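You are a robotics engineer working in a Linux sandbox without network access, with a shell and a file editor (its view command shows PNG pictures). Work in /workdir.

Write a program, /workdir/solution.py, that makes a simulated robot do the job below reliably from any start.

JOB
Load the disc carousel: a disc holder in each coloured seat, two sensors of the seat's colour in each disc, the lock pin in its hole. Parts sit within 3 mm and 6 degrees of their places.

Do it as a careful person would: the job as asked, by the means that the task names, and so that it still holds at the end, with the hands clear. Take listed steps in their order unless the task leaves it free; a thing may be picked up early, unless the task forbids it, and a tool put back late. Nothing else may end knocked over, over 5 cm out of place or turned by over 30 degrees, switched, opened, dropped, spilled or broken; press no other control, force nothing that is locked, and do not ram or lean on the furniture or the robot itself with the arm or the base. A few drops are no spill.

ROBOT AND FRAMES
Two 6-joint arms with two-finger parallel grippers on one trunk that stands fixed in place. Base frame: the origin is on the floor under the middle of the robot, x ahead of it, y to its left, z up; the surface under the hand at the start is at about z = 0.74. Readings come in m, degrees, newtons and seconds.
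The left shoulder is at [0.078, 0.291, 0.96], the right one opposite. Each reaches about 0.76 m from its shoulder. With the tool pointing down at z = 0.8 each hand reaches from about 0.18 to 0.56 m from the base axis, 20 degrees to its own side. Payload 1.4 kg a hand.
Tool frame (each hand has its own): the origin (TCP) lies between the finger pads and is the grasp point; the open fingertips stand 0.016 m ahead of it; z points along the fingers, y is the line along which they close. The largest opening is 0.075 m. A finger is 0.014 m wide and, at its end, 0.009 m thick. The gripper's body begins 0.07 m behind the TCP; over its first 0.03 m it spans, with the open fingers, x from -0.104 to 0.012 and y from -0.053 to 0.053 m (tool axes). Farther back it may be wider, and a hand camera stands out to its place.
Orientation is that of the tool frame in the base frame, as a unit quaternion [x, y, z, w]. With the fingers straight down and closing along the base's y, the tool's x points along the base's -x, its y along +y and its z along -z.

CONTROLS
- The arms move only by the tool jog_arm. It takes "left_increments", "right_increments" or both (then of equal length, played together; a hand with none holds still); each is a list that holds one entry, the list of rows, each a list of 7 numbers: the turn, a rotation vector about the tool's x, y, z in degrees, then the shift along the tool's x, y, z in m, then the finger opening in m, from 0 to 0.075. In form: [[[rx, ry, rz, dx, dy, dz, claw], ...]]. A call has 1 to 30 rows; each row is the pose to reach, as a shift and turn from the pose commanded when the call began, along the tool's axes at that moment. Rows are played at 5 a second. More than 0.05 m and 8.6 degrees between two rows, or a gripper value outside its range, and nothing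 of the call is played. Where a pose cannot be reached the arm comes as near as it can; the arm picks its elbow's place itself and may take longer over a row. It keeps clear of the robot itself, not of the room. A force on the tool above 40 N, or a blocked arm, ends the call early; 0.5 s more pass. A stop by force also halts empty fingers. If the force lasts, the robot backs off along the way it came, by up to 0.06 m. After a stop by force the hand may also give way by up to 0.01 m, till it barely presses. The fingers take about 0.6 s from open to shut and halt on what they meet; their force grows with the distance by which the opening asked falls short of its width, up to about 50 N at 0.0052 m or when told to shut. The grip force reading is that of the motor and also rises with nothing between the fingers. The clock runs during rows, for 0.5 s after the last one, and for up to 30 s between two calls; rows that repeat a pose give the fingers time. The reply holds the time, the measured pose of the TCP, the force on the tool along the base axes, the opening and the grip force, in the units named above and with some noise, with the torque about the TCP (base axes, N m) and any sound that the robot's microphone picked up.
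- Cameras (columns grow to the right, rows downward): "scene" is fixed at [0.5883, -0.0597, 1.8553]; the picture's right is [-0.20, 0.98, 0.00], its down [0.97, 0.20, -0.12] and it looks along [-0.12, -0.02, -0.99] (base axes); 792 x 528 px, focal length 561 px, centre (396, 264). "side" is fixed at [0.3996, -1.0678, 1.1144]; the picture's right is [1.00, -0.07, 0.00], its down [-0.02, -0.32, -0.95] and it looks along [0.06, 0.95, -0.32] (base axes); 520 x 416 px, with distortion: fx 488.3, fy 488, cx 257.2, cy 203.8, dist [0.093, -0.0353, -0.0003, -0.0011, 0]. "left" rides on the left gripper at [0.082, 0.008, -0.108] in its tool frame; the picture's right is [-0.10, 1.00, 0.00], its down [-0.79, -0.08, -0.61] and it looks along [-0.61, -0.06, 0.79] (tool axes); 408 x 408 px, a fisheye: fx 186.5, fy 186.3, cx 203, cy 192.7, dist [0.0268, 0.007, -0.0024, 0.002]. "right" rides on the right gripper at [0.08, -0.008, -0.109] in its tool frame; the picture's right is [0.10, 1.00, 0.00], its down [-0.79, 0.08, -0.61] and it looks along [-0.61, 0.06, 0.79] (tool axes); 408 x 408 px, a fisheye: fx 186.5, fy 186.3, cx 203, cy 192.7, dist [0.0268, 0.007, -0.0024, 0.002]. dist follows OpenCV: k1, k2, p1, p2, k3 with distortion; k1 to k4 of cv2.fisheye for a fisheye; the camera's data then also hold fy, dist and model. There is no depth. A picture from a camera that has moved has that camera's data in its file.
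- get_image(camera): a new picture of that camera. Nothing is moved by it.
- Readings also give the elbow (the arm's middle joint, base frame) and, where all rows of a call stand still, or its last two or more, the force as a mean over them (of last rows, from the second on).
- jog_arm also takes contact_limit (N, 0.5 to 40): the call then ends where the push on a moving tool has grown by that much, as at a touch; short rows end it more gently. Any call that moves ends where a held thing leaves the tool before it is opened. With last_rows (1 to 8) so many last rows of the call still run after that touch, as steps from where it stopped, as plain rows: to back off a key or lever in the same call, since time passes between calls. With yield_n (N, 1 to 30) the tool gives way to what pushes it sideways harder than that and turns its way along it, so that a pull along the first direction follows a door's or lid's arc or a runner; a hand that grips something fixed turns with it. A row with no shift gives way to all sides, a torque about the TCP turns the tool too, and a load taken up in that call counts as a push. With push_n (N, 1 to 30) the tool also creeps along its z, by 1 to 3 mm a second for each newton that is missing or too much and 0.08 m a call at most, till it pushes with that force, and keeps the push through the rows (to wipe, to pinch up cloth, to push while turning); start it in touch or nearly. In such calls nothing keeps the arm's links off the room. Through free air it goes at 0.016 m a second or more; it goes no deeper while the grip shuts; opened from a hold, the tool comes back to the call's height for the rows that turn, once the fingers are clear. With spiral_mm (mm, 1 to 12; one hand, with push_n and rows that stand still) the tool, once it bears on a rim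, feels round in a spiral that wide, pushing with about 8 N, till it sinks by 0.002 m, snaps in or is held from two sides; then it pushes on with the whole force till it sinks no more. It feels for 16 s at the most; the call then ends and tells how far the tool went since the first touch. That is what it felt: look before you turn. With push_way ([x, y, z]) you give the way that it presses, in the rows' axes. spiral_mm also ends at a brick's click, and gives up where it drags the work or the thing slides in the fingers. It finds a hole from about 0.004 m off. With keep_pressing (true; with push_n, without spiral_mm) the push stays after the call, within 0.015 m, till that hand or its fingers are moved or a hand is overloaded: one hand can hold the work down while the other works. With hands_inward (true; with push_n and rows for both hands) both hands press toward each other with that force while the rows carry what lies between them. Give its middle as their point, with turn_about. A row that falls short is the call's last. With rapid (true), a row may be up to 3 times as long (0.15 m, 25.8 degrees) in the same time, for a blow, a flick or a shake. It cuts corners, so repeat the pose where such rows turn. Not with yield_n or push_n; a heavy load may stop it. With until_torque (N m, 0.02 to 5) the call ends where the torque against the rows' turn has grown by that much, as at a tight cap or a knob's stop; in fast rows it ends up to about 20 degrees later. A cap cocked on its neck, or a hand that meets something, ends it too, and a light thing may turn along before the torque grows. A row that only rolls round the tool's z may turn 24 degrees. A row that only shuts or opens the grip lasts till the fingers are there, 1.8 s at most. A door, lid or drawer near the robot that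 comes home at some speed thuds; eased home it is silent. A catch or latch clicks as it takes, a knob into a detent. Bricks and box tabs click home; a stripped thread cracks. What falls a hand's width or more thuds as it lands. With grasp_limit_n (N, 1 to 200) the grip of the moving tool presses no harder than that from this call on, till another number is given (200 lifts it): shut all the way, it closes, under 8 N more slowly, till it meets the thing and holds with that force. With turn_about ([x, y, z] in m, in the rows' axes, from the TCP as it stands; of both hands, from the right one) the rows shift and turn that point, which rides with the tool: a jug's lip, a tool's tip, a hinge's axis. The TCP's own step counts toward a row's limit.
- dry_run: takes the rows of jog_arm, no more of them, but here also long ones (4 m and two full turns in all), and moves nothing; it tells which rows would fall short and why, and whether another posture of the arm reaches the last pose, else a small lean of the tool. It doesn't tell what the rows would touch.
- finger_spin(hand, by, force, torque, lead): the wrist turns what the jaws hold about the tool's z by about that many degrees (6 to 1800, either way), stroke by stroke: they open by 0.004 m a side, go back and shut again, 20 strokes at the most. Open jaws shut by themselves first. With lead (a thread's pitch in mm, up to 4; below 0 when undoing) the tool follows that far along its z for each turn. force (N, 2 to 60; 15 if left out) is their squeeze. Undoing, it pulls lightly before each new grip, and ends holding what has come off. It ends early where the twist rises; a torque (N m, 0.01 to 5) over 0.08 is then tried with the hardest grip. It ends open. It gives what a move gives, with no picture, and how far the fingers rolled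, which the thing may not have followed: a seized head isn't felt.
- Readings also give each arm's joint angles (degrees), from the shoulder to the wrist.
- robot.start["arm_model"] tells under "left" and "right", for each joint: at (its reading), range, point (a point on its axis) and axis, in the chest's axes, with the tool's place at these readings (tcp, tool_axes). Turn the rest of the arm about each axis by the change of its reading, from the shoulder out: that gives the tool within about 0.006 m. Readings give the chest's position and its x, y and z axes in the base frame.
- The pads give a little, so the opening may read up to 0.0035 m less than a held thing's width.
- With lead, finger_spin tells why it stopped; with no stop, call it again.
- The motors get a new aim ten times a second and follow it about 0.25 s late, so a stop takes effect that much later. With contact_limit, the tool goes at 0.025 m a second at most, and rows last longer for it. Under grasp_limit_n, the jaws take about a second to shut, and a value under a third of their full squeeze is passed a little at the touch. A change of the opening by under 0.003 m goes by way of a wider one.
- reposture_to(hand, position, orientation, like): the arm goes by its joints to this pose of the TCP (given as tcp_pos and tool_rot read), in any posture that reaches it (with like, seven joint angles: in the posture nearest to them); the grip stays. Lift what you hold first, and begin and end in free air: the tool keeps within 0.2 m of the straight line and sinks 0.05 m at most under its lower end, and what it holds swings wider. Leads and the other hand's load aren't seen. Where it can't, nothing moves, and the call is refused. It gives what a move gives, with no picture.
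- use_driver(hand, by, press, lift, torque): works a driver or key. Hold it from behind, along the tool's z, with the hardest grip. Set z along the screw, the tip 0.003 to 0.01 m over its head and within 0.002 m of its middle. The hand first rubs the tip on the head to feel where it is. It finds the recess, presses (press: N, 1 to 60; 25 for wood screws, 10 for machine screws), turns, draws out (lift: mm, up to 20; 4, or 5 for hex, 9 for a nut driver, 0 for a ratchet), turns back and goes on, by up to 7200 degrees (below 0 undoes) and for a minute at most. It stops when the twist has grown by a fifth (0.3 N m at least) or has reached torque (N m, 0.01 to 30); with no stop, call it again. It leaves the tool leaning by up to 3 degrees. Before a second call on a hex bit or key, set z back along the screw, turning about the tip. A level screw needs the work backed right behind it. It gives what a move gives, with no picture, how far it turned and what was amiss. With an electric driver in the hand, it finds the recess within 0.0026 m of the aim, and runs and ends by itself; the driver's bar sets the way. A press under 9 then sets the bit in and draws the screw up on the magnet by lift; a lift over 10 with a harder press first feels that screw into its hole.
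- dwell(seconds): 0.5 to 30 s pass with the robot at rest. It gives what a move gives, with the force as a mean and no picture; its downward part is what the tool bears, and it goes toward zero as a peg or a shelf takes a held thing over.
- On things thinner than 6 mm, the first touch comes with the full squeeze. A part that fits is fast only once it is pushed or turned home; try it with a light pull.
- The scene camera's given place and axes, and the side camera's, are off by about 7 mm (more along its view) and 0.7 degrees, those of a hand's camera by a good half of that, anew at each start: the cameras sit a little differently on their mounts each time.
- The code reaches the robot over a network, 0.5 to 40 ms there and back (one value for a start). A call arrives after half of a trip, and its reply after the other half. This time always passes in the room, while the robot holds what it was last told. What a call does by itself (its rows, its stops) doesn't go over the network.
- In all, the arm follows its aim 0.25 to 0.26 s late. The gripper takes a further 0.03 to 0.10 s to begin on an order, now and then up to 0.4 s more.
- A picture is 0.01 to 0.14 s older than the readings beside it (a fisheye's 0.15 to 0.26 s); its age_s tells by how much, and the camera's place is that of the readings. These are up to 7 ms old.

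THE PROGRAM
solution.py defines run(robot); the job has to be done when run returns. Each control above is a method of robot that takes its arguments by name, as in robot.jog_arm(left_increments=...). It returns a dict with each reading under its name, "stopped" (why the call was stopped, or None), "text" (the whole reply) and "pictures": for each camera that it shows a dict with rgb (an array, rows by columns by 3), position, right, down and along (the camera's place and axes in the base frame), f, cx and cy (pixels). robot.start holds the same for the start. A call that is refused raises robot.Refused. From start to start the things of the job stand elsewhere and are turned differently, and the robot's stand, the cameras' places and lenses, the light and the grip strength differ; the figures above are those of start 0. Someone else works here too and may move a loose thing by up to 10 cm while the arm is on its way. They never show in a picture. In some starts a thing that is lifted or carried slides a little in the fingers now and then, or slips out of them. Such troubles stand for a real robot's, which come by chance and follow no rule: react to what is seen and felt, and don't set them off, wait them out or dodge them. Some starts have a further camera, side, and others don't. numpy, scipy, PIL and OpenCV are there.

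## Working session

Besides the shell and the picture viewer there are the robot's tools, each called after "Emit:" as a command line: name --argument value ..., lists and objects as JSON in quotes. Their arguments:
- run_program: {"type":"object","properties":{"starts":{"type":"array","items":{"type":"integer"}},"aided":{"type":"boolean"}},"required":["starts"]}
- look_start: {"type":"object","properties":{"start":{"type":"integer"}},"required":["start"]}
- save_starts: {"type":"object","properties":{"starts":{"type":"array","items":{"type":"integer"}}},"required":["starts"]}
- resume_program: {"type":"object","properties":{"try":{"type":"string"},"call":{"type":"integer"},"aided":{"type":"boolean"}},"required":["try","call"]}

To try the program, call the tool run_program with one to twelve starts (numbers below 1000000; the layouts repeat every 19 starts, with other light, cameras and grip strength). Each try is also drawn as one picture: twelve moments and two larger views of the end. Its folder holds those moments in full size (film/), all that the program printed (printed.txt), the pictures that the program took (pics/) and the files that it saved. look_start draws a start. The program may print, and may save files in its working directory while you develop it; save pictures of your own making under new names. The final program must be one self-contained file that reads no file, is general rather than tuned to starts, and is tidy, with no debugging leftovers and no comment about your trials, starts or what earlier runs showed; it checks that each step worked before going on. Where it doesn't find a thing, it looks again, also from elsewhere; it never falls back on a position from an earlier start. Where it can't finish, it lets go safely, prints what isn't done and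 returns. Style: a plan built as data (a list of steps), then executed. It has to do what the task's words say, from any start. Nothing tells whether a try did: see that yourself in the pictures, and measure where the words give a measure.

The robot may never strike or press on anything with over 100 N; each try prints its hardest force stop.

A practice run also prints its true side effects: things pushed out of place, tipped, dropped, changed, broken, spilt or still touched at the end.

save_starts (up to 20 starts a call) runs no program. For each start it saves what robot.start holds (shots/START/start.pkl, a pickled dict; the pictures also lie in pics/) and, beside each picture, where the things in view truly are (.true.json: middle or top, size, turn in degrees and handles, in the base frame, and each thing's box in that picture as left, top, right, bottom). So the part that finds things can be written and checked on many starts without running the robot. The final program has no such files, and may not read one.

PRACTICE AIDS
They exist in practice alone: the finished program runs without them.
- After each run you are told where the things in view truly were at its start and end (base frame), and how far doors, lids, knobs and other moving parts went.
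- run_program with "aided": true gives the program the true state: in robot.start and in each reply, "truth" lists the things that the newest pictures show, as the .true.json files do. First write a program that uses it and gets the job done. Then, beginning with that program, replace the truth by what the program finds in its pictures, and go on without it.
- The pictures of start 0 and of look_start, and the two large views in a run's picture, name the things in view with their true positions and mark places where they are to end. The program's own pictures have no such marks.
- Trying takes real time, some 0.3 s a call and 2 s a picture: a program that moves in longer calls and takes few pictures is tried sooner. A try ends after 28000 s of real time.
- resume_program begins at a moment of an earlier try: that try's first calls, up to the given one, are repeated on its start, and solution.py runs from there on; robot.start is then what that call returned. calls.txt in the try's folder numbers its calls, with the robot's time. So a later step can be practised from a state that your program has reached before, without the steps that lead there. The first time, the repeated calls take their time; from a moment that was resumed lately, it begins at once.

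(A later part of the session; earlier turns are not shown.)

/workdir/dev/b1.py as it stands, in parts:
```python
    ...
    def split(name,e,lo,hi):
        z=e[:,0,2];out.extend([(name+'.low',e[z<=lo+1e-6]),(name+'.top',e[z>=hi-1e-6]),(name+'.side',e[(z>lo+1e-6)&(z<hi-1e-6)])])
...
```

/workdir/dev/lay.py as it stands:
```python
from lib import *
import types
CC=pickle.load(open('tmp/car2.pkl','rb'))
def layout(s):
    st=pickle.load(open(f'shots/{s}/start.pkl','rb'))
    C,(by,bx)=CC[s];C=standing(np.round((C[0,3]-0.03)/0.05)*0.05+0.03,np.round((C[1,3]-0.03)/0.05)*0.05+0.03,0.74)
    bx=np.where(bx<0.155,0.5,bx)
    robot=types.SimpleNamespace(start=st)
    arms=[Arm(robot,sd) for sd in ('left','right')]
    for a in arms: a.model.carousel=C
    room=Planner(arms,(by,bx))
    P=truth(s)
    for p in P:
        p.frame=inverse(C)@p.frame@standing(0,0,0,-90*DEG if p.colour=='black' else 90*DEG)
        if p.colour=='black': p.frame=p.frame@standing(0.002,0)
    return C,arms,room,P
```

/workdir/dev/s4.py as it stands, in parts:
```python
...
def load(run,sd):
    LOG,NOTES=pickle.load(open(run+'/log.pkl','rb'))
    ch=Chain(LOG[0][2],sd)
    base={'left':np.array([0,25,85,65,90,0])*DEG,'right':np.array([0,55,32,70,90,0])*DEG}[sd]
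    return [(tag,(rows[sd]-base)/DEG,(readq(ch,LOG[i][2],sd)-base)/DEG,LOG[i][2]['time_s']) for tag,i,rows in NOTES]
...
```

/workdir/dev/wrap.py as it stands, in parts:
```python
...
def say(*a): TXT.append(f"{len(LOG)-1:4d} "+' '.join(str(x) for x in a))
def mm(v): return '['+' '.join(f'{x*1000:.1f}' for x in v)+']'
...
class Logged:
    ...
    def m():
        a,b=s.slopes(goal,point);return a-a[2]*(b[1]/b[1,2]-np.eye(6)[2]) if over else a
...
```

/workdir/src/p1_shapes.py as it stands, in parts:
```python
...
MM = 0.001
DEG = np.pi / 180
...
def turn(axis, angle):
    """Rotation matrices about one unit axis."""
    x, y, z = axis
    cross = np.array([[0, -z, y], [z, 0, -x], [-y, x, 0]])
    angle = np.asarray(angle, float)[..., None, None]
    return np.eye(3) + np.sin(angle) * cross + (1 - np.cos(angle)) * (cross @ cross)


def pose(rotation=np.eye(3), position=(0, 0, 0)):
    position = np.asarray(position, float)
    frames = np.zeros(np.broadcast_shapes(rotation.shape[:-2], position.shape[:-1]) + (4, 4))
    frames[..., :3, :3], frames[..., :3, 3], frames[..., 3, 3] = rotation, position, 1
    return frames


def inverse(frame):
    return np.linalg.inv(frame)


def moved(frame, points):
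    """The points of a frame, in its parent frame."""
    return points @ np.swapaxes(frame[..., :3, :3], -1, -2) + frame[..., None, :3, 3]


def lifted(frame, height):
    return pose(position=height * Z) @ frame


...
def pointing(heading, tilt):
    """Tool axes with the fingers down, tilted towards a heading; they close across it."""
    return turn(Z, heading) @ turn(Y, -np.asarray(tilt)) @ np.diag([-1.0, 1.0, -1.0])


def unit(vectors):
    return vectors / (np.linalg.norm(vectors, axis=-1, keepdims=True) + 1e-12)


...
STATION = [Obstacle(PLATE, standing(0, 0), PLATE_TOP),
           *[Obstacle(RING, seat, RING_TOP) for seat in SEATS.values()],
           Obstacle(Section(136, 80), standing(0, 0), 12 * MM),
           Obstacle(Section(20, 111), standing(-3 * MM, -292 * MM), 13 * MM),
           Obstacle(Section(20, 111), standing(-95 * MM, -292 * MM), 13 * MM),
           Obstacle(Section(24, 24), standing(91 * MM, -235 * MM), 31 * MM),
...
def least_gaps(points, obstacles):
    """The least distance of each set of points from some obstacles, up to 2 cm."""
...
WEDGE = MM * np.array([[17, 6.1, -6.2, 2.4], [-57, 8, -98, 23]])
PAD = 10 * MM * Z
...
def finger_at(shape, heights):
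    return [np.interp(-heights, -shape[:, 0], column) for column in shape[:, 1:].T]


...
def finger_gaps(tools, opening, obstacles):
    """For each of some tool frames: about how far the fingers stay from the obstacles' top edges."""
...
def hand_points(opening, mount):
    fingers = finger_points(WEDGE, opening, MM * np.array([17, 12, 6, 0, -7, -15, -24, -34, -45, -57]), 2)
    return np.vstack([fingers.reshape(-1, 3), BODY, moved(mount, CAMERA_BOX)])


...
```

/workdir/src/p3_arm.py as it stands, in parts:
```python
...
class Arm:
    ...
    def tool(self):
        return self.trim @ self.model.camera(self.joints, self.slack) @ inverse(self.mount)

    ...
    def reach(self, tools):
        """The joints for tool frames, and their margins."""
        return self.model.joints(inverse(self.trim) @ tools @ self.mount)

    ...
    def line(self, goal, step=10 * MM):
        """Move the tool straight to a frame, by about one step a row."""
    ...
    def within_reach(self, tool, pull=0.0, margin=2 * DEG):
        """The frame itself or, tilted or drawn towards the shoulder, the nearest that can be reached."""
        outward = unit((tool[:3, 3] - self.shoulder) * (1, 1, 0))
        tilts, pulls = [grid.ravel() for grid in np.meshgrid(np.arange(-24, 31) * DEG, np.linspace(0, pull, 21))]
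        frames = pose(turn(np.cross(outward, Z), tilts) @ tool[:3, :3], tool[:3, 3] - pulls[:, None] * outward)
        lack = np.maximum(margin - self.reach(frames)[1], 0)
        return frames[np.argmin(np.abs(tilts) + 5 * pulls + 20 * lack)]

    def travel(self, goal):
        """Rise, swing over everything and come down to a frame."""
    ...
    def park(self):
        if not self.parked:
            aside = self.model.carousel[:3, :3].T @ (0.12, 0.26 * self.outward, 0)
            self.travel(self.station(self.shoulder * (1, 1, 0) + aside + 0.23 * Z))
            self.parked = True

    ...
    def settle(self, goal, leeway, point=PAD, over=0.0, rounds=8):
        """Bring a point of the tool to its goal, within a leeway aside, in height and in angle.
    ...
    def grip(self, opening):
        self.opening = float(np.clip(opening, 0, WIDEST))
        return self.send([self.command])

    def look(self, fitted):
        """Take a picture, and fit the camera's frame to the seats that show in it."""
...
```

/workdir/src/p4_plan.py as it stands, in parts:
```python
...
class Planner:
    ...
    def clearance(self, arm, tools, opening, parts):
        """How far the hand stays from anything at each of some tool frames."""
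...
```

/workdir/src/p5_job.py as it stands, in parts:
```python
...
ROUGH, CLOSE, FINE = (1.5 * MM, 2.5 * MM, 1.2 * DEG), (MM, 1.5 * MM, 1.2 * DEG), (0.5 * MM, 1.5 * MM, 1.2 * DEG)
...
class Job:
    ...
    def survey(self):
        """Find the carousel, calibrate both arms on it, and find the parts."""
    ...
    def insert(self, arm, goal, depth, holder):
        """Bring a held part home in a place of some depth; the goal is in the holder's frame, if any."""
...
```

```bash
cd /workdir; export OMP_NUM_THREADS=1 OPENBLAS_NUM_THREADS=1; cat > dev/rim.py <<'E'
from lib import *
ang=np.arange(720)*0.5*DEG
R=[]
def radial(T,w):
    rr=np.arange(120,165,0.5)*MM
    P=np.stack([rr[:,None]*np.cos(ang),rr[:,None]*np.sin(ang),0*rr[:,None]*ang+0.0455],-1)
    x,y,z=np.moveaxis((P-T[:3,3])@T[:3,:3],-1,0)
    y=np.abs(y)-w/2;near,far,th=finger_at(WEDGE,z.ravel());near,far,th=[a.reshape(z.shape) for a in(near,far,th)]
    ins=(x<near)&(x>far)&(y>0)&(y<th)&(z<0.017)&(z>-0.057)
    if ins.any():
        a,b=np.argwhere(ins)[0]
        return round(ang[b]/DEG),round(rr[a]*1000-136.5,1),np.round([x[a,b]*1000,y[a,b]*1000,z[a,b]*1000])
for d0 in sorted(glob.glob('/workdir/runs/0[012]*_start*')):
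    if int(d0.split('/')[-1][:3])<12: continue
    try: L,N=pickle.load(open(d0+'/log.pkl','rb'))
    except Exception: continue
    tk=None
    for n,(k,i,s,d) in enumerate(N):
        if k=='take': tk=d;cnt=0
        if k=='settle' and tk:
            cnt+=1
            if cnt==2:
                lk=[m for m in N[n:n+5] if m[0]=='look']
                if not lk: continue
                lk=lk[0][3];T=lk['frame']@inverse(lk['mount']);w=lk['width']
                r=radial(T,w);g=radial(d['goal'],w)
                if (r and r[1]<12) or (g and g[1]<12):
                    miss=moved(T,PAD[None])[0]-moved(d['goal'],PAD[None])[0]
                    rad=unit(T[:3,3]*(1,1,0))
                    R.append(((r or g)[0],d0.split('/')[-1],i,tk['colour'][:3],'got',r and r[1:],'goal',g and g[1],'dz',round(miss[2]*1000,1),'dr',round(miss@rad*1000,1),'ok',d['ok'],d['n'],'w',round(w*1000),L[i-1][2].get(s+'_contact_force')))
for r in sorted(R,key=lambda r:r[0]): print(*r)
E
python3 dev/rim.py | sed 's/np.float64//g; s/array//g'
```

```text
28 015_start8 2163 yel got ((1.5), ([ 6.,  8., -6.])) goal 2.5 dz -0.3 dr -1.7 ok False 8 w 18 [5.2, 3.5, 0.2]
31 017_start8 665 yel got ((2.5), ([ 7.,  9., -7.])) goal 3.0 dz -1.0 dr 0.1 ok True 2 w 21 [2.8, 1.9, 0.3]
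34 023_start12 251 bla got ((10.5), ([  7.,  12., -21.])) goal 10.5 dz 0.5 dr -0.2 ok True 0 w 65 [1.0, -1.5, 1.8]
48 023_start12 240 bla got ((5.5), ([ 2.,  9., -8.])) goal 3.0 dz 14.2 dr -1.6 ok False 8 w 64 [5.3, -0.8, 4.2]
52 018_start14 237 bla got ((6.0), ([  7.,  12., -21.])) goal 7.0 dz -2.2 dr -1.6 ok True 0 w 74 [-10.4, 1.3, 0.8]
66 018_start10 148 bla got ((10.5), ([-52.,  12., -20.])) goal 10.5 dz -0.2 dr 0.2 ok True 1 w 74 [0.2, -0.2, 0.5]
86 023_start24 72 bla got ((11.0), ([  7.,  12., -19.])) goal 10.5 dz 0.9 dr 0.4 ok True 0 w 71 [0.1, -0.4, 1.1]
96 015_start11 196 bla got ((6.5), ([  7.,   4., -22.])) goal 6.0 dz 0.3 dr 0.3 ok True 4 w 75 [-3.9, -6.2, -0.1]
100 017_start7 75 bla got ((12.5), ([-40.,   9., -10.])) goal 2.0 dz 8.1 dr 0.5 ok False 8 w 70 [0.6, 1.0, 2.8]
100 023_start17 242 bla got ((11.5), ([-51.,  12., -20.])) goal 10.5 dz -0.4 dr 0.8 ok True 0 w 74 [-0.8, -0.8, 1.8]
106 015_start8 51 bla got ((6.5), ([  7.,  13., -21.])) goal 7.5 dz -1.3 dr -0.1 ok True 0 w 75 [-1.5, -3.3, 0.8]
106 017_start8 69 bla got ((7.5), ([  6.,  12., -20.])) goal 7.0 dz -0.7 dr 0.2 ok True 0 w 75 [0.9, 0.1, 1.0]
106 017_start8 229 bla got ((7.5), ([-49.,  12., -18.])) goal 7.5 dz 0.6 dr -1.1 ok True 1 w 74 [-0.3, 0.8, 0.0]
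117 023_start16 304 bla got ((7.0), ([-26.,  14., -26.])) goal 0.0 dz 16.3 dr 5.5 ok False 8 w 60 [-1.8, 4.3, 4.3]
120 023_start16 238 bla got ((6.5), ([-25.,  13., -20.])) goal 0.5 dz 17.5 dr 7.9 ok False 8 w 59 [-0.3, 2.8, 6.3]
122 023_start16 334 bla got None goal 2.5 dz 143.4 dr 168.3 ok False 8 w 60 [2.1, 1.4, -1.4]
122 023_start16 360 bla got None goal 3.5 dz 110.6 dr 112.6 ok False 8 w 60 [4.5, 3.7, -0.4]
123 018_start13 224 bla got ((3.0), ([-38.,   1.,  -9.])) goal -11.0 dz 10.3 dr 0.8 ok False 8 w 74 [0.1, 0.4, 5.1]
123 023_start16 392 bla got ((13.5), ([-24.,  10., -10.])) goal 1.0 dz 19.0 dr 7.8 ok False 8 w 59 [-3.2, 1.3, 0.4]
124 015_start11 178 bla got ((4.5), ([-31.,   1.,  -3.])) goal 4.5 dz 1.4 dr -1.0 ok True 1 w 74 [-3.7, 1.0, 2.3]
124 017_start11 192 bla got ((4.5), ([-33.,   0.,  -5.])) goal 5.0 dz -0.6 dr 0.1 ok True 0 w 74 [-0.1, 0.0, 2.8]
124 023_start16 268 bla got None goal 2.5 dz 195.1 dr 12.8 ok False 8 w 60 [2.4, 4.7, -0.4]
125 015_start8 193 bla got ((5.0), ([  7.,  11., -14.])) goal 7.0 dz 5.5 dr -2.4 ok False 8 w 70 [-2.1, -3.7, 0.0]
126 023_start16 203 bla got ((5.5), ([-15.,   9.,  -6.])) goal 1.0 dz 14.5 dr 1.1 ok False 8 w 59 [-2.0, 6.5, 9.3]
126 023_start24 499 red got ((7.0), ([-33.,   8.,  -5.])) goal 6.5 dz -0.3 dr 0.4 ok True 0 w 21 [0.4, 0.9, 1.5]
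127 015_start9 1152 yel got ((10.5), ([-39.,   9., -10.])) goal 11.0 dz -0.4 dr -0.3 ok True 0 w 27 [0.5, 0.4, 5.3]
128 017_start8 299 bla got ((3.0), ([  7.,  13., -20.])) goal 3.0 dz -0.5 dr 0.3 ok True 0 w 71 [0.1, 0.7, 1.3]
128 023_start18 551 yel got ((11.5), ([  3.,  10., -10.])) goal 11.5 dz -0.1 dr -0.2 ok True 0 w 26 [-1.0, -1.0, 3.0]
144 017_start9 254 bla got ((5.5), ([-39.,   1.,  -9.])) goal -7.0 dz 10.1 dr 0.1 ok False 8 w 74 [-5.4, -5.6, 4.0]
144 018_start14 276 bla got ((8.0), ([-39.,   1., -10.])) goal -4.5 dz 9.9 dr 0.9 ok False 8 w 70 [3.2, 4.0, 2.1]
144 018_start9 233 bla got ((9.5), ([-38.,   1.,  -9.])) goal -3.5 dz 10.5 dr 0.7 ok False 8 w 75 [0.5, 1.9, 3.4]
145 015_start9 429 bla got ((8.0), ([-38.,   0.,  -9.])) goal -5.0 dz 10.5 dr 0.4 ok False 8 w 75 [-5.4, -5.9, 3.3]
150 018_start14 204 bla got ((3.0), ([-36.,   0.,  -7.])) goal -11.5 dz 10.7 dr 0.5 ok False 8 w 75 [0.9, -0.5, 5.0]
156 023_start15 653 yel got ((5.0), ([  6.,   9., -10.])) goal 5.5 dz 0.2 dr -1.4 ok True 3 w 21 [0.3, 1.0, -0.1]
168 018_start14 600 yel got ((7.0), ([-39.,   9., -10.])) goal 7.0 dz -0.2 dr -0.1 ok True 0 w 27 [-0.5, 1.2, 4.6]
171 023_start12 544 red got ((10.5), ([-29.,   0.,  -2.])) goal 10.0 dz -0.1 dr 0.4 ok True 0 w 27 [0.1, 0.2, 1.9]
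178 023_start23 562 yel got ((6.5), ([ 6.,  8., -5.])) goal 3.0 dz 5.8 dr 0.8 ok False 8 w 19 [0.9, 0.8, 5.4]
180 017_start11 328 blu got ((2.5), ([  7.,  10., -13.])) goal 2.5 dz -0.6 dr 0.2 ok True 0 w 21 [1.2, 1.9, 0.2]
182 023_start23 578 yel got ((5.5), ([-24.,   8.,  -2.])) goal 5.0 dz 1.2 dr -0.3 ok True 5 w 16 [0.1, -0.2, -0.9]
190 023_start24 238 bla got ((6.5), ([  7.,   1., -23.])) goal 6.5 dz 1.5 dr -0.4 ok True 0 w 71 [0.2, 0.0, 1.7]
198 015_start8 1995 red got ((28.0), ([-20.,   2.,   6.])) goal 2.0 dz 13.0 dr 4.7 ok False 8 w 38 [-1.0, -1.0, 5.6]
198 017_start8 567 red got ((14.0), ([-28.,   6.,  -1.])) goal 2.0 dz 6.8 dr 0.6 ok False 8 w 38 [-2.2, -1.6, 5.2]
208 015_start9 1042 red got ((5.0), ([ 6.,  7., -4.])) goal 5.5 dz -1.4 dr -0.2 ok True 1 w 36 [-4.0, 8.7, 0.6]
208 017_start9 607 red got ((4.5), ([ 6.,  7., -2.])) goal 5.5 dz 0.4 dr -0.7 ok True 0 w 36 [1.3, -0.9, 1.6]
208 018_start9 572 red got ((5.0), ([ 7.,  7., -3.])) goal 5.5 dz -0.5 dr -0.2 ok True 0 w 36 [1.1, -1.2, 0.4]
216 018_start10 78 yel got ((2.5), ([ 6.,  8., -4.])) goal -2.5 dz 2.2 dr 3.3 ok False 8 w 22 [3.7, -8.7, 1.3]
216 023_start29 572 yel got ((1.5), ([ 6.,  8., -5.])) goal -1.5 dz 1.1 dr 1.9 ok True 6 w 20 [-5.6, 10.5, 1.4]
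219 018_start9 1539 blu got ((10.0), ([-21.,   1.,   5.])) goal 7.0 dz 13.3 dr -6.7 ok False 8 w 41 [-3.7, -3.0, 6.2]
224 023_start23 391 blu got ((10.5), ([ 6.,  9., -9.])) goal 10.5 dz 0.4 dr -0.2 ok True 3 w 27 [0.1, -0.2, 1.7]
226 018_start9 1506 blu got ((6.5), ([-14.,   5.,   6.])) goal 22.0 dz 10.6 dr -19.7 ok False 8 w 27 [-1.3, -0.4, 1.6]
230 015_start9 524 gre got ((-2.0), ([-15.,   4.,   9.])) goal -7.0 dz 9.1 dr 3.0 ok False 8 w 20 [-6.8, -3.8, 9.6]
230 017_start9 329 gre got ((2.5), ([-18.,   5.,   7.])) goal -1.0 dz 5.8 dr 0.5 ok False 8 w 17 [-6.5, -3.7, 8.3]
230 018_start14 532 red got ((5.5), ([ 6.,  9., -7.])) goal 5.5 dz -1.0 dr -0.3 ok True 4 w 38 [2.6, -5.0, 0.1]
230 018_start9 340 gre got ((1.5), ([-19.,   5.,   7.])) goal -0.5 dz 5.5 dr 0.2 ok False 8 w 17 [-5.3, -3.4, 4.6]
233 015_start7 911 yel got ((4.5), ([ 6.,  7., -2.])) goal 4.5 dz 0.3 dr -0.0 ok True 3 w 32 [-3.2, 0.9, 0.8]
233 017_start7 574 yel got ((4.5), ([ 6.,  7., -4.])) goal 3.5 dz -1.1 dr 0.8 ok True 0 w 32 [-0.1, 0.0, 2.1]
234 017_start11 582 red got ((-0.5), ([-38.,  10., -10.])) goal -1.0 dz -0.1 dr 0.2 ok True 0 w 27 [2.9, -4.5, 0.7]
234 023_start16 472 gre got ((22.5), ([-29.,   7.,  -2.])) goal 5.0 dz 14.3 dr 1.1 ok False 8 w 27 [1.3, -0.6, 7.4]
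234 023_start17 381 blu got ((6.5), ([-20.,   2.,   6.])) goal 6.0 dz 1.1 dr 0.0 ok True 0 w 21 [-2.2, 0.4, 7.5]
235 023_start16 490 gre got ((27.5), ([-35.,   8.,  -6.])) goal 6.0 dz 16.9 dr 2.1 ok False 8 w 21 [0.1, -0.8, 1.4]
236 018_start9 1574 blu got ((10.0), ([-22.,   0.,   4.])) goal 6.5 dz 14.1 dr -5.0 ok False 8 w 41 [-1.7, -1.5, 5.8]
236 018_start9 1609 blu got ((9.5), ([-22.,   0.,   4.])) goal 8.0 dz 11.8 dr -6.4 ok False 8 w 41 [-4.4, -1.9, 5.8]
236 018_start9 1644 blu got ((8.0), ([-17.,   1.,   8.])) goal 1.5 dz 19.2 dr -12.1 ok False 8 w 41 [-4.3, -1.8, 5.4]
236 023_start15 552 red got ((10.0), ([ 7.,  3., -3.])) goal 9.5 dz -0.6 dr 0.5 ok True 0 w 41 [0.1, -0.4, 2.7]
236 023_start24 346 gre got ((5.5), ([ 6.,  7., -2.])) goal 5.0 dz -0.4 dr 0.4 ok True 0 w 17 [-0.5, -0.4, 1.2]
241 018_start10 547 pur got ((0.5), ([-96.,  22., -56.])) goal 5.0 dz -0.7 dr 0.8 ok True 0 w 24 [0.3, -0.8, 1.7]
242 018_start10 383 gre got ((8.5), ([-33.,   9.,  -6.])) goal 4.0 dz 10.9 dr 0.5 ok False 8 w 27 [-1.6, -0.5, 5.8]
242 023_start16 513 gre got ((8.0), ([-52.,  13., -20.])) goal 5.5 dz 1.2 dr 0.5 ok True 0 w 21 [0.6, -0.1, 4.7]
244 018_start13 609 pur got ((2.0), ([-18.,   4.,   7.])) goal -1.0 dz 8.4 dr -1.1 ok False 8 w 21 [-2.6, -2.2, 8.0]
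244 023_start29 292 gre got ((9.0), ([-39.,  10., -10.])) goal 9.0 dz -0.1 dr 0.5 ok True 0 w 21 [-0.5, 0.5, 2.6]
245 023_start18 442 pur got ((8.0), ([-23.,   6.,   3.])) goal 7.5 dz 1.5 dr -0.2 ok True 0 w 27 [-1.9, 0.0, 8.2]
246 023_start18 513 red got ((4.0), ([-32.,   8.,  -5.])) goal 4.5 dz -0.9 dr 0.2 ok True 2 w 38 [3.7, 0.0, -2.0]
248 023_start18 411 pur got ((9.0), ([-21.,   5.,   5.])) goal 4.5 dz 6.9 dr 0.6 ok False 8 w 18 [-4.2, -1.3, 7.0]
254 018_start14 642 yel got ((5.0), ([ 6.,  9., -7.])) goal 4.5 dz 2.0 dr -0.0 ok False 8 w 27 [2.1, -0.5, 1.9]
256 015_start7 846 red got ((2.0), ([ 6.,  8., -3.])) goal 3.0 dz 0.1 dr -1.0 ok True 1 w 32 [-0.6, 0.6, 1.0]
256 017_start7 512 red got ((3.0), ([ 7.,  8., -4.])) goal 3.0 dz -0.7 dr 0.5 ok True 0 w 32 [0.3, -0.6, 1.8]
284 023_start12 577 red got ((9.5), ([ 6.,  7., -4.])) goal 9.5 dz -0.1 dr 0.2 ok True 2 w 41 [-3.1, 0.0, 0.8]
290 015_start8 1704 pur got ((8.0), ([ 6.,  9., -8.])) goal 4.5 dz 1.0 dr 3.2 ok False 8 w 24 [-3.8, 0.3, 1.0]
291 017_start8 488 pur got ((6.0), ([ 6.,  9., -8.])) goal 5.0 dz 0.6 dr 1.2 ok True 0 w 24 [3.2, -0.8, 2.6]
294 023_start15 392 blu got ((19.5), ([6., 1., 9.])) goal 1.5 dz 23.4 dr 0.3 ok False 8 w 19 [-6.2, -0.4, 2.5]
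294 023_start15 410 blu got ((19.0), ([6., 0., 9.])) goal 1.5 dz 23.0 dr 0.4 ok False 8 w 19 [2.7, -3.2, 5.2]
294 023_start15 428 blu got ((14.0), ([6., 1., 9.])) goal 1.5 dz 23.4 dr -2.7 ok False 8 w 23 [-4.1, 0.2, 5.2]
294 023_start17 601 yel got ((10.5), ([-5.,  1., 17.])) goal 3.0 dz 27.6 dr -0.1 ok False 8 w 18 [8.7, -1.4, 4.8]
294 023_start17 612 yel got ((3.5), ([ 6.,  7., -3.])) goal 4.5 dz -0.1 dr -0.9 ok True 0 w 25 [1.1, 0.2, 1.8]
295 023_start15 374 blu got ((19.5), ([5., 0., 9.])) goal 2.0 dz 23.2 dr -0.5 ok False 8 w 19 [-5.1, -0.6, 4.9]
295 023_start17 575 yel got ((10.0), ([-5.,  2., 17.])) goal 3.5 dz 27.8 dr -0.8 ok False 8 w 18 [-7.9, 0.2, 3.0]
296 018_start14 381 blu got ((3.0), ([ 6.,  9., -8.])) goal 2.5 dz 1.8 dr 0.0 ok False 8 w 21 [-2.7, -0.9, 2.3]
302 023_start15 356 blu got ((8.5), ([-3.,  0., 17.])) goal 2.0 dz 17.5 dr 0.8 ok False 8 w 17 [0.1, -1.3, 5.1]
304 015_start9 1122 yel got ((9.0), ([  6.,  11., -14.])) goal 8.0 dz 0.1 dr 1.0 ok True 0 w 28 [1.8, -0.4, 1.0]
304 017_start9 678 yel got ((8.0), ([  6.,  11., -14.])) goal 7.5 dz 0.4 dr 0.3 ok True 1 w 28 [3.9, 0.2, -0.2]
304 018_start9 667 yel got ((8.0), ([  7.,  11., -14.])) goal 7.5 dz 0.3 dr 0.4 ok True 0 w 28 [-3.1, -0.7, 0.9]
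304 023_start15 757 blu got ((10.0), ([-6.,  1., 17.])) goal 0.0 dz 27.9 dr 1.8 ok False 8 w 20 [-0.3, -0.6, 4.2]
304 023_start15 783 blu got None goal 0.0 dz 28.7 dr 0.2 ok False 8 w 20 [2.6, -0.7, 3.8]
304 023_start15 809 blu got None goal 0.5 dz 28.7 dr -0.1 ok False 8 w 20 [-8.1, -0.3, 4.3]
304 023_start15 835 blu got None goal 0.0 dz 28.7 dr 0.0 ok False 8 w 20 [-3.1, -0.1, 3.9]
305 023_start23 452 pur got ((6.5), ([ 6.,  9., -8.])) goal 5.5 dz 1.8 dr 0.6 ok True 0 w 21 [-1.0, 0.8, 2.8]
310 015_start11 441 pur got ((3.5), ([ 7.,  8., -5.])) goal 4.5 dz -0.6 dr -0.6 ok True 5 w 17 [5.6, 3.0, -0.6]
312 017_start11 404 pur got ((2.5), ([ 7.,  9., -7.])) goal 2.5 dz 3.4 dr -0.7 ok False 8 w 20 [3.9, 1.1, 0.7]
326 023_start17 318 gre got ((6.0), ([ 6.,  8., -5.])) goal 6.5 dz -2.9 dr -0.2 ok True 0 w 21 [3.0, -0.4, 0.8]
328 015_start7 712 blu got ((10.5), ([ 6.,  1., -4.])) goal 9.5 dz -0.4 dr 0.8 ok True 0 w 41 [0.6, 1.1, 1.8]
328 017_start7 376 blu got ((10.0), ([ 7.,  0., -3.])) goal 9.0 dz 0.4 dr 1.0 ok True 3 w 41 [-1.1, -0.5, 0.2]
338 015_start11 270 gre got ((7.0), ([  7.,  12., -17.])) goal 8.0 dz 0.4 dr -1.1 ok True 1 w 24 [-5.1, -1.9, 0.3]
338 017_start11 267 gre got ((6.5), ([  6.,  12., -18.])) goal 7.5 dz -0.3 dr -0.7 ok True 5 w 26 [1.7, 1.4, -1.1]
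342 023_start12 482 pur got ((7.0), ([ 6.,  9., -8.])) goal 1.5 dz 3.7 dr 3.4 ok False 8 w 16 [4.4, 1.3, -0.4]
344 018_start10 117 bla got ((5.5), ([  6.,  10., -10.])) goal 4.5 dz 8.4 dr -2.0 ok False 8 w 75 [-8.8, -2.4, 2.2]
344 023_start29 67 bla got ((7.5), ([  6.,  12., -19.])) goal 7.5 dz 0.6 dr 0.2 ok True 0 w 68 [0.8, 0.0, 1.5]
358 015_start7 329 bla got ((9.5), ([  7.,   4., -19.])) goal 10.5 dz -0.6 dr -1.0 ok True 1 w 74 [-5.7, -2.3, 0.3]
```

```bash
cd /workdir; cat dev/build.sh dev/res.py dev/replay.py dev/t2.py; cat > /tmp/e.py <<'E'
def _run(robot):
    job=Job(robot);job.survey()
    out=[]
    for arm in job.arms:
        job.park(but=arm);arm.grip(0)
        for mode in (0,90,-90):
            prev=None
            for th in range(-180,180,4):
                r=np.array([np.cos(th*DEG),np.sin(th*DEG),0])
                if r[1]*arm.outward<-0.2: continue
                def T(g,z=0.056): return pose(pointing((th+mode)*DEG,0),r*(0.1365+g)+z*Z)
                off=0.0064 if mode==0 else 0.004
                fr=np.array([T(off+0.02),T(off-0.006),T(off+0.02,0.085)])
                if arm.reach(fr)[1].min()<6*DEG or job.planner.clearance(arm,fr[:1],0,job.parts)[0]<6*MM or least_gaps(moved(fr[1:2],hand_points(0,arm.mount)),[p.obstacle for p in job.parts])[0]<5*MM:
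                    continue
                if mode and (th%8 or any(o[0]==th and o[1] for o in out)): continue
                try:
                    if prev is None or abs(th-prev)>9:
                        if prev is not None: arm.line(arm.within_reach(lifted(arm.tool,0.03)))
                        arm.travel(fr[2]);job.look(arm)
                    arm.line(fr[0]);arm.line(fr[1],4*MM);v=job.look(arm)
                    out.append((th,mode,arm.side,arm.tool,arm.width,v.located));say('PROBE',th,mode,mm([np.hypot(*arm.tool[:2,3])-0.1365-off]),mm(arm.tool[2:3,3]))
                    arm.line(fr[0]);prev=th
                except Trouble as t: say('T',t);prev=None
            if prev is not None: arm.line(arm.within_reach(lifted(arm.tool,0.03)))
    pickle.dump(out,open('probe.pkl','wb'))
E
sh dev/build.sh dev/wrap.py /tmp/e.py; cp /tmp/e.py dev/probe_rim.py
```

```text
#!/bin/sh
cd /workdir; cat src/p[0-9]*.py $@ > solution.py; python3 -m py_compile solution.py && rm -rf __pycache__


# ---- dev resume: rebuild the job's state after call idx of an earlier run
import glob,types
def restore(robot,run,idx):
    L,N=pickle.load(open(glob.glob('/workdir/runs/'+run.replace('_','_start'))[0]+'/log.pkl','rb'))
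    r=Logged(robot);r.start=L[0][2];LOG.append(('start',{},L[0][2],0));job=Job(r)
    C=[d for k,i,s,d in N if k=='take'][0]['carousel']
    for a in job.arms: a.model.carousel=C
    pic=[dict(l[2]['pictures']['scene']) for l in L[1:] if l[0]=='get_image' and l[1]['camera']=='scene'][0];pic['rgb']=cv2.imdecode(pic['rgb'],1)
    view,_=locate_carousel(pic);job.scene_frame=view.frame;job.planner=Planner(job.arms,find_backdrop(view))
    last=None
    for k,i,s,d in N:
        if i>idx+1: break
        a=job.arms[s=='right']
        if k=='look':
            if d['located']: a.model.learn(d['q'],d['slack'],d['frame'],d['fit'][1])
            a.mount=d['mount'];a.trim=d['frame']@inverse(a.model.camera(d['q'],d['slack']))
        if k=='send': a.joints,a.command,a.slack,a.opening,a.width=d['q'],d['cmds'][-1],d['slack'],d['opening'],d['width'];last=(a,i)
        if k in('take','hunt'):
            job.loose=[Part(c,f,MM,0.9) for c,f in d['parts']];job.fitted={n:Part(c,f,MM,0.9) for n,(c,f) in d['fitted'].items()}
            for b in job.arms: b.held=None
        if k=='take': job.taken=d
        if k=='put':
            a.held=Part(job.taken['colour'],d['held']);job.loose=[p for p in job.loose if not np.allclose(p.frame,job.taken['frame'])]
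        if k=='sight': a.held.frame=d['held']
    for a in job.arms:
        lastcall=max([i for i in range(1,idx+1) if a.side+'_increments' in L[i][1] or L[i][1].get('hand')==a.side])
        if L[lastcall][0]=='reposture_to': a.command=a.joints;a.read(L[lastcall][2])
    return job
def finish():
    for l in LOG[1:]:
        for p in l[2].get('pictures',{}).values(): p['rgb']=cv2.imencode('.png',p['rgb'])[1]
    pickle.dump((LOG,NOTES),open('log.pkl','wb'));open('log.txt','w').write('\n'.join(TXT)+'\n')
def run(robot):
    try: experiment(robot)
    except Exception: print(traceback.format_exc(limit=-4))
    finally: finish()
from a1 import *
import types
def state(run,idx):
    LOG,NOTES,V=loadrun(run);C=[d for k,i,s,d in NOTES if k=='take'][0]['carousel']
    robot=types.SimpleNamespace(start=LOG[0][2]);job=Job(robot)
    for a in job.arms:
        a.model.carousel=C;v=V[max(i for i in V if i<=idx and V[i].side==a.side)]
        a.model.state=v.note['state'];a.mount=v.note['mount'];a.joints=v.note['q']
    pics=[dict(l[2]['pictures']['scene']) for l in LOG[1:] if l[0]=='get_image' and l[1]['camera']=='scene']
    for p in pics: p['rgb']=cv2.imdecode(p['rgb'],1)
    view,_=locate_carousel(pics[0]);job.scene_frame=view.frame;job.planner=Planner(job.arms,find_backdrop(view))
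    return job,LOG,NOTES,V
from lay import *
steps=[('black',SEATS[c],c) for c in SEATS]+[(c,SEATS[c]@SLOTS[k],k) for c in ('green','blue','purple','red','yellow') for k in SLOTS]+[('orange',LOCK,'')]
FULL=[Part(c,g) for c,g,_ in steps[:-1]]
def desc(l,room,P):
    others=[p for p in P if p is not l.part];T=l.part.frame@skewed(l.grasp,l.skew).frame;G=l.goal@l.grasp.frame
    pad=moved(l.grasp.frame,PAD[None])[0]*1000
    return f"{l.arm.side[0]} t{np.degrees(np.arcsin(-l.grasp.frame[2,0])):.0f} w{l.grasp.width*1000:.0f} sk{(steps_of(l.skew.turn)[4:]/DEG).round() if l.skew.cost else 0} pad{pad[1]:.0f},{pad[2]:.0f} gap {room.clearance(l.arm,T[None],l.grasp.width+SPARE,others)[0]*1000:.0f}/{room.clearance(l.arm,G[None],l.grasp.width+SPARE,others)[0]*1000:.0f} elb {l.arm.reach(T)[0][2]/DEG:.0f}/{l.arm.reach(G)[0][2]/DEG:.0f} c{l.cost:.1f}"+('' if l.last else f" ->{l.goal[:2,3].round(2)}")
def simulate(C,arms,room,P,show=5):
    done=[];bad=0
    for p in P:
        if p.kind is DISC_KIND: continue
        o=[q for q in P if q is not p]
        now,then=room.takes(p,o)[0].min(),room.takes(p,o+FULL)[0].min()
        if then>now+3:
            goal=[g for c,g,_ in steps if c==p.colour][0]
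            L=[l for l in room.legs(p,goal,P,-99,FULL) if not l.last]
            if L: l=min(L,key=lambda l:l.cost);print('   early',p.colour,(C@p.frame)[:2,3].round(2),round(now,1),round(then,1),desc(l,room,P));p.frame=l.goal
    for col,goal,nm in steps:
        for n in range(3):
            L=[l for p in P if p.colour==col and p not in done for l in room.legs(p,goal,P,DETOUR*(1+n))]
            if not L:
                p=[p for p in P if p.colour==col and p not in done][0];bad+=1
                print('   IMPOSSIBLE',col,nm,(C@p.frame)[:2,3].round(3),p.frame[:2,3].round(3),round(yaw_of(p.frame)/DEG),'take',room.takes(p,[q for q in P if q is not p])[0].min());p.frame=goal;done.append(p);break
            l=min(L,key=lambda l:l.cost)
            if l.cost>show or not l.last: print('  ',col,nm,(C@l.part.frame)[:2,3].round(2),desc(l,room,P))
            l.part.frame=l.goal
            if l.last: done.append(l.part);break
    return bad
if __name__=='__main__':
  for s in map(int,sys.argv[1:]):
    t=time.time();C,arms,room,P=layout(s);print('==',s,C[:2,3]);simulate(C,arms,room,P);print('  t',round(time.time()-t,1),flush=True)
```

Emit:
run_program --starts '[0,2,12]'

```text
start 0: the program ran to its end; ended at 388 s after 285 calls; force stops 0; side effects: none; picture: runs/024_start0/film.png
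truly, at the start (base frame, m): disc holder middle [0.4, 0.18, 0.75], turned 104.0 degrees; green-top sensor middle [0.673, -0.194, 0.758], turned -121.0 degrees; green-top sensor middle [0.59, -0.457, 0.758], turned 131.0 degrees; disc holder middle [0.365, 0.068, 0.75], turned -58.0 degrees; blue-top sensor middle [0.652, -0.051, 0.758], turned 102.0 degrees; blue-top sensor middle [0.325, -0.481, 0.758], turned 67.0 degrees; disc holder middle [0.447, 0.285, 0.75], turned -76.0 degrees; purple-top sensor middle [0.431, -0.261, 0.758], turned -131.0 degrees; purple-top sensor middle [0.437, -0.589, 0.758], turned -29.0 degrees; disc holder middle [0.635, 0.056, 0.75], turned 93.0 degrees; red-top sensor middle [0.354, -0.26, 0.758], turned -22.0 degrees; red-top sensor middle [0.335, -0.546, 0.758], turned 58.0 degrees; disc holder middle [0.482, 0.073, 0.75], turned 17.0 degrees; yellow-top sensor middle [0.486, -0.598, 0.758], turned -72.0 degrees; yellow-top sensor middle [0.324, -0.363, 0.758], turned 8.0 degrees; lock pin middle [0.672, -0.33, 0.763], turned -100.0 degrees
truly, at the end (base frame, m): disc holder middle [0.4, 0.18, 0.75], turned 104.0 degrees; green-top sensor middle [0.673, -0.194, 0.758], turned -121.0 degrees; green-top sensor middle [0.59, -0.457, 0.758], turned 131.0 degrees; disc holder middle [0.365, 0.068, 0.75], turned -58.0 degrees; blue-top sensor middle [0.652, -0.051, 0.758], turned 102.0 degrees; blue-top sensor middle [0.325, -0.481, 0.758], turned 67.0 degrees; disc holder middle [0.447, 0.285, 0.75], turned -76.0 degrees; purple-top sensor middle [0.431, -0.261, 0.758], turned -131.0 degrees; purple-top sensor middle [0.437, -0.589, 0.758], turned -29.0 degrees; disc holder middle [0.635, 0.056, 0.75], turned 93.0 degrees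; red-top sensor middle [0.354, -0.26, 0.758], turned -22.0 degrees; red-top sensor middle [0.335, -0.546, 0.758], turned 58.0 degrees; disc holder middle [0.482, 0.073, 0.75], turned 17.0 degrees; yellow-top sensor middle [0.486, -0.598, 0.758], turned -72.0 degrees; yellow-top sensor middle [0.324, -0.363, 0.758], turned 8.0 degrees; lock pin middle [0.672, -0.33, 0.763], turned -100.0 degrees
real 463 in calls 445 calls 286

start 2: the program ran to its end; ended at 426 s after 338 calls; force stops 0; side effects: none; picture: runs/024_start2/film.png
truly, at the start (base frame, m): disc holder middle [0.608, 0.067, 0.75], turned -32.0 degrees; green-top sensor middle [0.302, -0.5, 0.758], turned -155.0 degrees; green-top sensor middle [0.278, -0.297, 0.758], turned 38.0 degrees; disc holder middle [0.435, 0.401, 0.75], turned -157.0 degrees; blue-top sensor middle [0.594, -0.292, 0.758], turned -134.0 degrees; blue-top sensor middle [0.468, -0.499, 0.758], turned -170.0 degrees; disc holder middle [0.354, 0.228, 0.75], turned 6.0 degrees; purple-top sensor middle [0.484, -0.313, 0.758], turned 120.0 degrees; purple-top sensor middle [0.503, -0.379, 0.758], turned -176.0 degrees; disc holder middle [0.605, 0.205, 0.75], turned 164.0 degrees; red-top sensor middle [0.522, -0.177, 0.758], turned 143.0 degrees; red-top sensor middle [0.289, -0.444, 0.758], turned 108.0 degrees; disc holder middle [0.473, 0.179, 0.75], turned 102.0 degrees; yellow-top sensor middle [0.619, -0.084, 0.758], turned 163.0 degrees; yellow-top sensor middle [0.273, -0.18, 0.758], turned -57.0 degrees; lock pin middle [0.297, -0.133, 0.763], turned 135.0 degrees
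truly, at the end (base frame, m): disc holder middle [0.608, 0.067, 0.75], turned -32.0 degrees; green-top sensor middle [0.302, -0.5, 0.758], turned -155.0 degrees; green-top sensor middle [0.278, -0.297, 0.758], turned 38.0 degrees; disc holder middle [0.435, 0.401, 0.75], turned -157.0 degrees; blue-top sensor middle [0.594, -0.292, 0.758], turned -134.0 degrees; blue-top sensor middle [0.468, -0.499, 0.758], turned -170.0 degrees; disc holder middle [0.354, 0.228, 0.75], turned 6.0 degrees; purple-top sensor middle [0.484, -0.313, 0.758], turned 120.0 degrees; purple-top sensor middle [0.503, -0.379, 0.758], turned -176.0 degrees; disc holder middle [0.605, 0.205, 0.75], turned 164.0 degrees; red-top sensor middle [0.522, -0.177, 0.758], turned 143.0 degrees; red-top sensor middle [0.289, -0.444, 0.758], turned 108.0 degrees; disc holder middle [0.473, 0.179, 0.75], turned 102.0 degrees; yellow-top sensor middle [0.619, -0.084, 0.758], turned 163.0 degrees; yellow-top sensor middle [0.273, -0.18, 0.758], turned -57.0 degrees; lock pin middle [0.321, -0.119, 0.752], turned 120.0 degrees
real 522 in calls 503 calls 339

start 12: the program ran to its end; ended at 364 s after 278 calls; force stops 0; side effects: none; picture: runs/024_start12/film.png
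truly, at the start (base frame, m): disc holder middle [0.37, 0.165, 0.75], turned 27.0 degrees; green-top sensor middle [0.566, -0.393, 0.758], turned -25.0 degrees; green-top sensor middle [0.342, -0.348, 0.758], turned -90.0 degrees; disc holder middle [0.432, 0.288, 0.75], turned -117.0 degrees; blue-top sensor middle [0.604, -0.341, 0.758], turned -171.0 degrees; blue-top sensor middle [0.363, -0.464, 0.758], turned -138.0 degrees; disc holder middle [0.516, 0.185, 0.75], turned 74.0 degrees; purple-top sensor middle [0.633, -0.064, 0.758], turned -130.0 degrees; purple-top sensor middle [0.322, -0.275, 0.758], turned 25.0 degrees; disc holder middle [0.621, 0.323, 0.75], turned 159.0 degrees; red-top sensor middle [0.313, 0.02, 0.758], turned 171.0 degrees; red-top sensor middle [0.501, -0.186, 0.758], turned 47.0 degrees; disc holder middle [0.61, 0.111, 0.75], turned -88.0 degrees; yellow-top sensor middle [0.653, -0.251, 0.758], turned -122.0 degrees; yellow-top sensor middle [0.339, -0.156, 0.758], turned 61.0 degrees; lock pin middle [0.488, -0.474, 0.763], turned 96.0 degrees
truly, at the end (base frame, m): disc holder middle [0.37, 0.165, 0.75], turned 27.0 degrees; green-top sensor middle [0.566, -0.393, 0.758], turned -25.0 degrees; green-top sensor middle [0.342, -0.348, 0.758], turned -90.0 degrees; disc holder middle [0.432, 0.288, 0.75], turned -117.0 degrees; blue-top sensor middle [0.604, -0.341, 0.758], turned -171.0 degrees; blue-top sensor middle [0.363, -0.464, 0.758], turned -138.0 degrees; disc holder middle [0.516, 0.185, 0.75], turned 74.0 degrees; purple-top sensor middle [0.633, -0.064, 0.758], turned -130.0 degrees; purple-top sensor middle [0.322, -0.275, 0.758], turned 25.0 degrees; disc holder middle [0.621, 0.323, 0.75], turned 159.0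 degrees; red-top sensor middle [0.313, 0.02, 0.758], turned 171.0 degrees; red-top sensor middle [0.501, -0.186, 0.758], turned 47.0 degrees; disc holder middle [0.61, 0.111, 0.75], turned -88.0 degrees; yellow-top sensor middle [0.653, -0.251, 0.758], turned -122.0 degrees; yellow-top sensor middle [0.339, -0.156, 0.758], turned 61.0 degrees; lock pin middle [0.488, -0.474, 0.763], turned 96.0 degrees
real 440 in calls 423 calls 279
```

```bash
cd /workdir; export OMP_NUM_THREADS=1 OPENBLAS_NUM_THREADS=1; cat > /tmp/p.py <<'E'
import sys;sys.path.insert(0,'/workdir/dev')
from lib import *
ang=np.arange(1440)*0.25*DEG
def radial(T,w):
    rr=np.arange(120,165,0.25)*MM
    P=np.stack([rr[:,None]*np.cos(ang),rr[:,None]*np.sin(ang),0*rr[:,None]*ang+0.0455],-1)
    x,y,z=np.moveaxis((P-T[:3,3])@T[:3,:3],-1,0)
    y=np.abs(y)-w/2;near,far,th=finger_at(WEDGE,z.ravel());near,far,th=[a.reshape(z.shape) for a in(near,far,th)]
    ins=(x<near)&(x>far)&(y>0)&(y<th)&(z<0.017)&(z>-0.057)
    if ins.any():
        a,b=np.argwhere(ins)[0]
        return round(ang[b]/DEG),round(rr[a]*1000-136.5,1)
R=[]
for s in (0,2,12):
    for th,mode,side,T,w,loc in pickle.load(open(f'/workdir/runs/024_start{s}/probe.pkl','rb')):
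        R.append((th%360,mode,s,side[0],radial(T,max(w,0)),round(T[2,3]*1000),loc))
from itertools import groupby
for k,g in groupby(sorted(R,key=lambda r:r[:3]),lambda r:r[0]): print(k,' '.join(f"| m{m} s{s}{sd} {r[1] if r else None}@{r[0] if r else ''} z{z}" for _,m,s,sd,r,z,l in g))
E
python3 /tmp/p.py; grep -c TROUBLE runs/024_start2/log.txt; grep -E " T |TEXT" runs/024_start*/log.txt | head
```

```text
56 | m0 s2l 0.0@55 z53
60 | m0 s2l -0.5@58 z54
64 | m-90 s2l 3.2@63 z53 | m0 s2l -0.5@62 z54
68 | m0 s2l 0.0@67 z54
72 | m-90 s2l 3.2@71 z58 | m0 s2l -0.5@70 z56 | m0 s12l -0.8@70 z54
76 | m0 s0l -0.2@75 z55 | m0 s2l -0.2@74 z57 | m0 s12l -0.5@75 z55
80 | m-90 s2l 3.2@78 z55 | m0 s0l -0.2@79 z54 | m0 s2l 0.0@78 z56 | m0 s12l -0.2@78 z56
84 | m0 s2l 0.2@82 z54 | m0 s12l 0.0@83 z53
88 | m-90 s2l 2.8@86 z54 | m-90 s12l 3.0@86 z54 | m0 s2l 0.0@87 z53 | m0 s12l -0.2@87 z54
92 | m0 s2l -0.5@92 z54 | m0 s12l 0.8@91 z53
96 | m-90 s2l 2.2@94 z54 | m-90 s12l 2.5@94 z55 | m0 s12l 0.2@95 z53
104 | m-90 s0l 3.2@101 z56 | m-90 s2l 2.5@103 z54 | m-90 s12l 3.5@102 z54
112 | m-90 s0l 3.0@110 z54 | m-90 s2l 2.8@110 z54 | m-90 s12l 2.8@110 z54
120 | m-90 s2l 2.5@117 z54 | m-90 s12l 2.2@119 z54 | m90 s0l 2.5@119 z54
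128 | m90 s0l 2.8@126 z55 | m90 s2l 2.2@127 z54 | m90 s12l 3.2@126 z53
136 | m90 s0l 3.0@134 z54 | m90 s2l 3.2@135 z52 | m90 s12l 3.5@134 z53
144 | m90 s0l 3.2@141 z54 | m90 s2l 3.2@141 z52 | m90 s12l 3.2@143 z53
152 | m90 s0l 2.2@150 z54 | m90 s2l 2.2@149 z54 | m90 s12l 3.2@149 z53
160 | m-90 s12l 2.5@157 z53 | m90 s0l 2.8@158 z55 | m90 s2l 2.5@159 z54
168 | m90 s0l 3.0@165 z54 | m90 s2l 2.8@166 z54
176 | m-90 s0r 3.2@173 z54 | m90 s2l 2.5@173 z54 | m90 s12l 2.5@173 z54
184 | m0 s0l -0.5@182 z54 | m90 s0r 3.0@182 z53 | m90 s2l 2.8@182 z56 | m90 s12l 2.5@183 z55
188 | m0 s0l -0.8@187 z54
192 | m-90 s2r 2.8@191 z55 | m-90 s12r 2.5@189 z54 | m90 s0r 3.5@190 z53
200 | m90 s0r 3.5@197 z53 | m90 s2r 2.8@198 z54 | m90 s12r 3.5@198 z52
208 | m90 s0r 3.0@207 z53 | m90 s2r 3.5@206 z53 | m90 s12r 2.2@206 z54
216 | m90 s0r 3.5@213 z53 | m90 s12r 3.5@216 z53
224 | m90 s0r 3.8@222 z54 | m90 s12r 2.8@222 z54
232 | m90 s0r 3.5@229 z54 | m90 s2r 2.2@231 z54 | m90 s12r 3.2@230 z53
240 | m90 s0r 3.2@239 z54 | m90 s2r 2.8@237 z54 | m90 s12r 2.8@237 z54
248 | m90 s2r 3.0@245 z54 | m90 s12r 3.0@245 z54
256 | m90 s2r 3.8@254 z54 | m90 s12r 3.8@253 z54
260 | m0 s0r 0.8@258 z53
264 | m0 s0r 0.2@262 z52 | m0 s12r 0.2@261 z53 | m90 s0r 3.5@261 z54 | m90 s2r 2.8@261 z54 | m90 s12r 2.5@262 z54
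268 | m0 s0r -0.5@267 z54 | m0 s2r -0.5@266 z54 | m0 s12r 0.8@264 z53
272 | m0 s0r -0.2@271 z56 | m0 s2r 0.8@269 z53 | m90 s0r 3.0@271 z55 | m90 s2r 3.2@269 z54
276 | m0 s0r -0.8@273 z55 | m0 s2r 0.0@274 z53
280 | m0 s0r -0.2@278 z55 | m0 s2r -0.5@277 z54 | m90 s0r 3.8@279 z54 | m90 s2r 3.2@278 z54
284 | m0 s0r -0.5@282 z54 | m0 s2r 0.5@281 z53
288 | m0 s0r -0.8@286 z55 | m0 s2r -1.0@286 z54 | m0 s12r -0.5@286 z56 | m90 s0r 2.5@286 z55 | m90 s2r 2.5@286 z54
292 | m0 s0r -0.2@290 z55 | m0 s2r -0.2@290 z55 | m0 s12r -0.2@291 z55
296 | m0 s0r -0.5@294 z54
308 | m0 s2r -0.8@306 z54
312 | m0 s2r 0.2@311 z52
0
```

```bash
cd /workdir; cat > /tmp/e.py <<'E'
def _run(robot):
    job=Job(robot);job.survey()
    out=[]
    arm=job.arms[0];job.park(but=arm);arm.grip(0.02);th=84*DEG
    r=np.array([np.cos(th),np.sin(th),0])
    for mode in (0,-30,-60,-90,-120,-150,-180):
        first=True
        for z in (0.0605,0.058,0.054,0.048,0.042,0.034,0.026):
            def T(g,z=z): return pose(pointing(th+mode*DEG,0),r*(0.1365+g)+z*Z)
            gs=np.arange(0,0.09,0.001);fg=finger_gaps(np.array([T(g) for g in gs]),0.02,STATION[:1]);off=gs[np.flatnonzero(fg<0.0001).max(initial=0)]
            fr=np.array([T(off+0.02),T(off-0.004),T(off+0.02,0.085)])
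            if arm.reach(fr)[1].min()<4*DEG or least_gaps(moved(fr[:2],hand_points(0.02,arm.mount)),[p.obstacle for p in job.parts]).min()<5*MM: continue
            if first: arm.travel(fr[2]);job.look(arm);first=False
            arm.line(fr[0]);arm.settle(fr[0],ROUGH);arm.line(fr[1],4*MM);v=job.look(arm)
            out.append((z,mode,arm.side,arm.tool,arm.width,v.located));say('PROBE',mode,z,mm([np.hypot(*arm.tool[:2,3])-0.1365-off]),mm(arm.tool[2:3,3]))
            arm.line(fr[0])
        arm.line(arm.within_reach(lifted(arm.tool,0.06)))
    # tip length on the plate's top
    for tilt,roll in ((0,0),(0,20),(0,-20),(20,0),(-20,0),(-30,0),(0,35)):
        A=pointing(-30*DEG,tilt*DEG)@turn(X,roll*DEG);p=turn(Z,108*DEG)@(0.112,0,0.046)
        def T(h): return pose(A,p+h*Z-A@(0.017*Z))
        arm.travel(T(0.04));job.look(arm);arm.line(T(0.015));arm.line(T(-0.004),4*MM);v=job.look(arm)
        out.append(('top',(tilt,roll),arm.side,arm.tool,arm.width,v.located));arm.line(T(0.04))
    pickle.dump(out,open('probe.pkl','wb'))
E
sh dev/build.sh dev/wrap.py /tmp/e.py; cp /tmp/e.py dev/probe_finger.py
```

```text
(no output)
```

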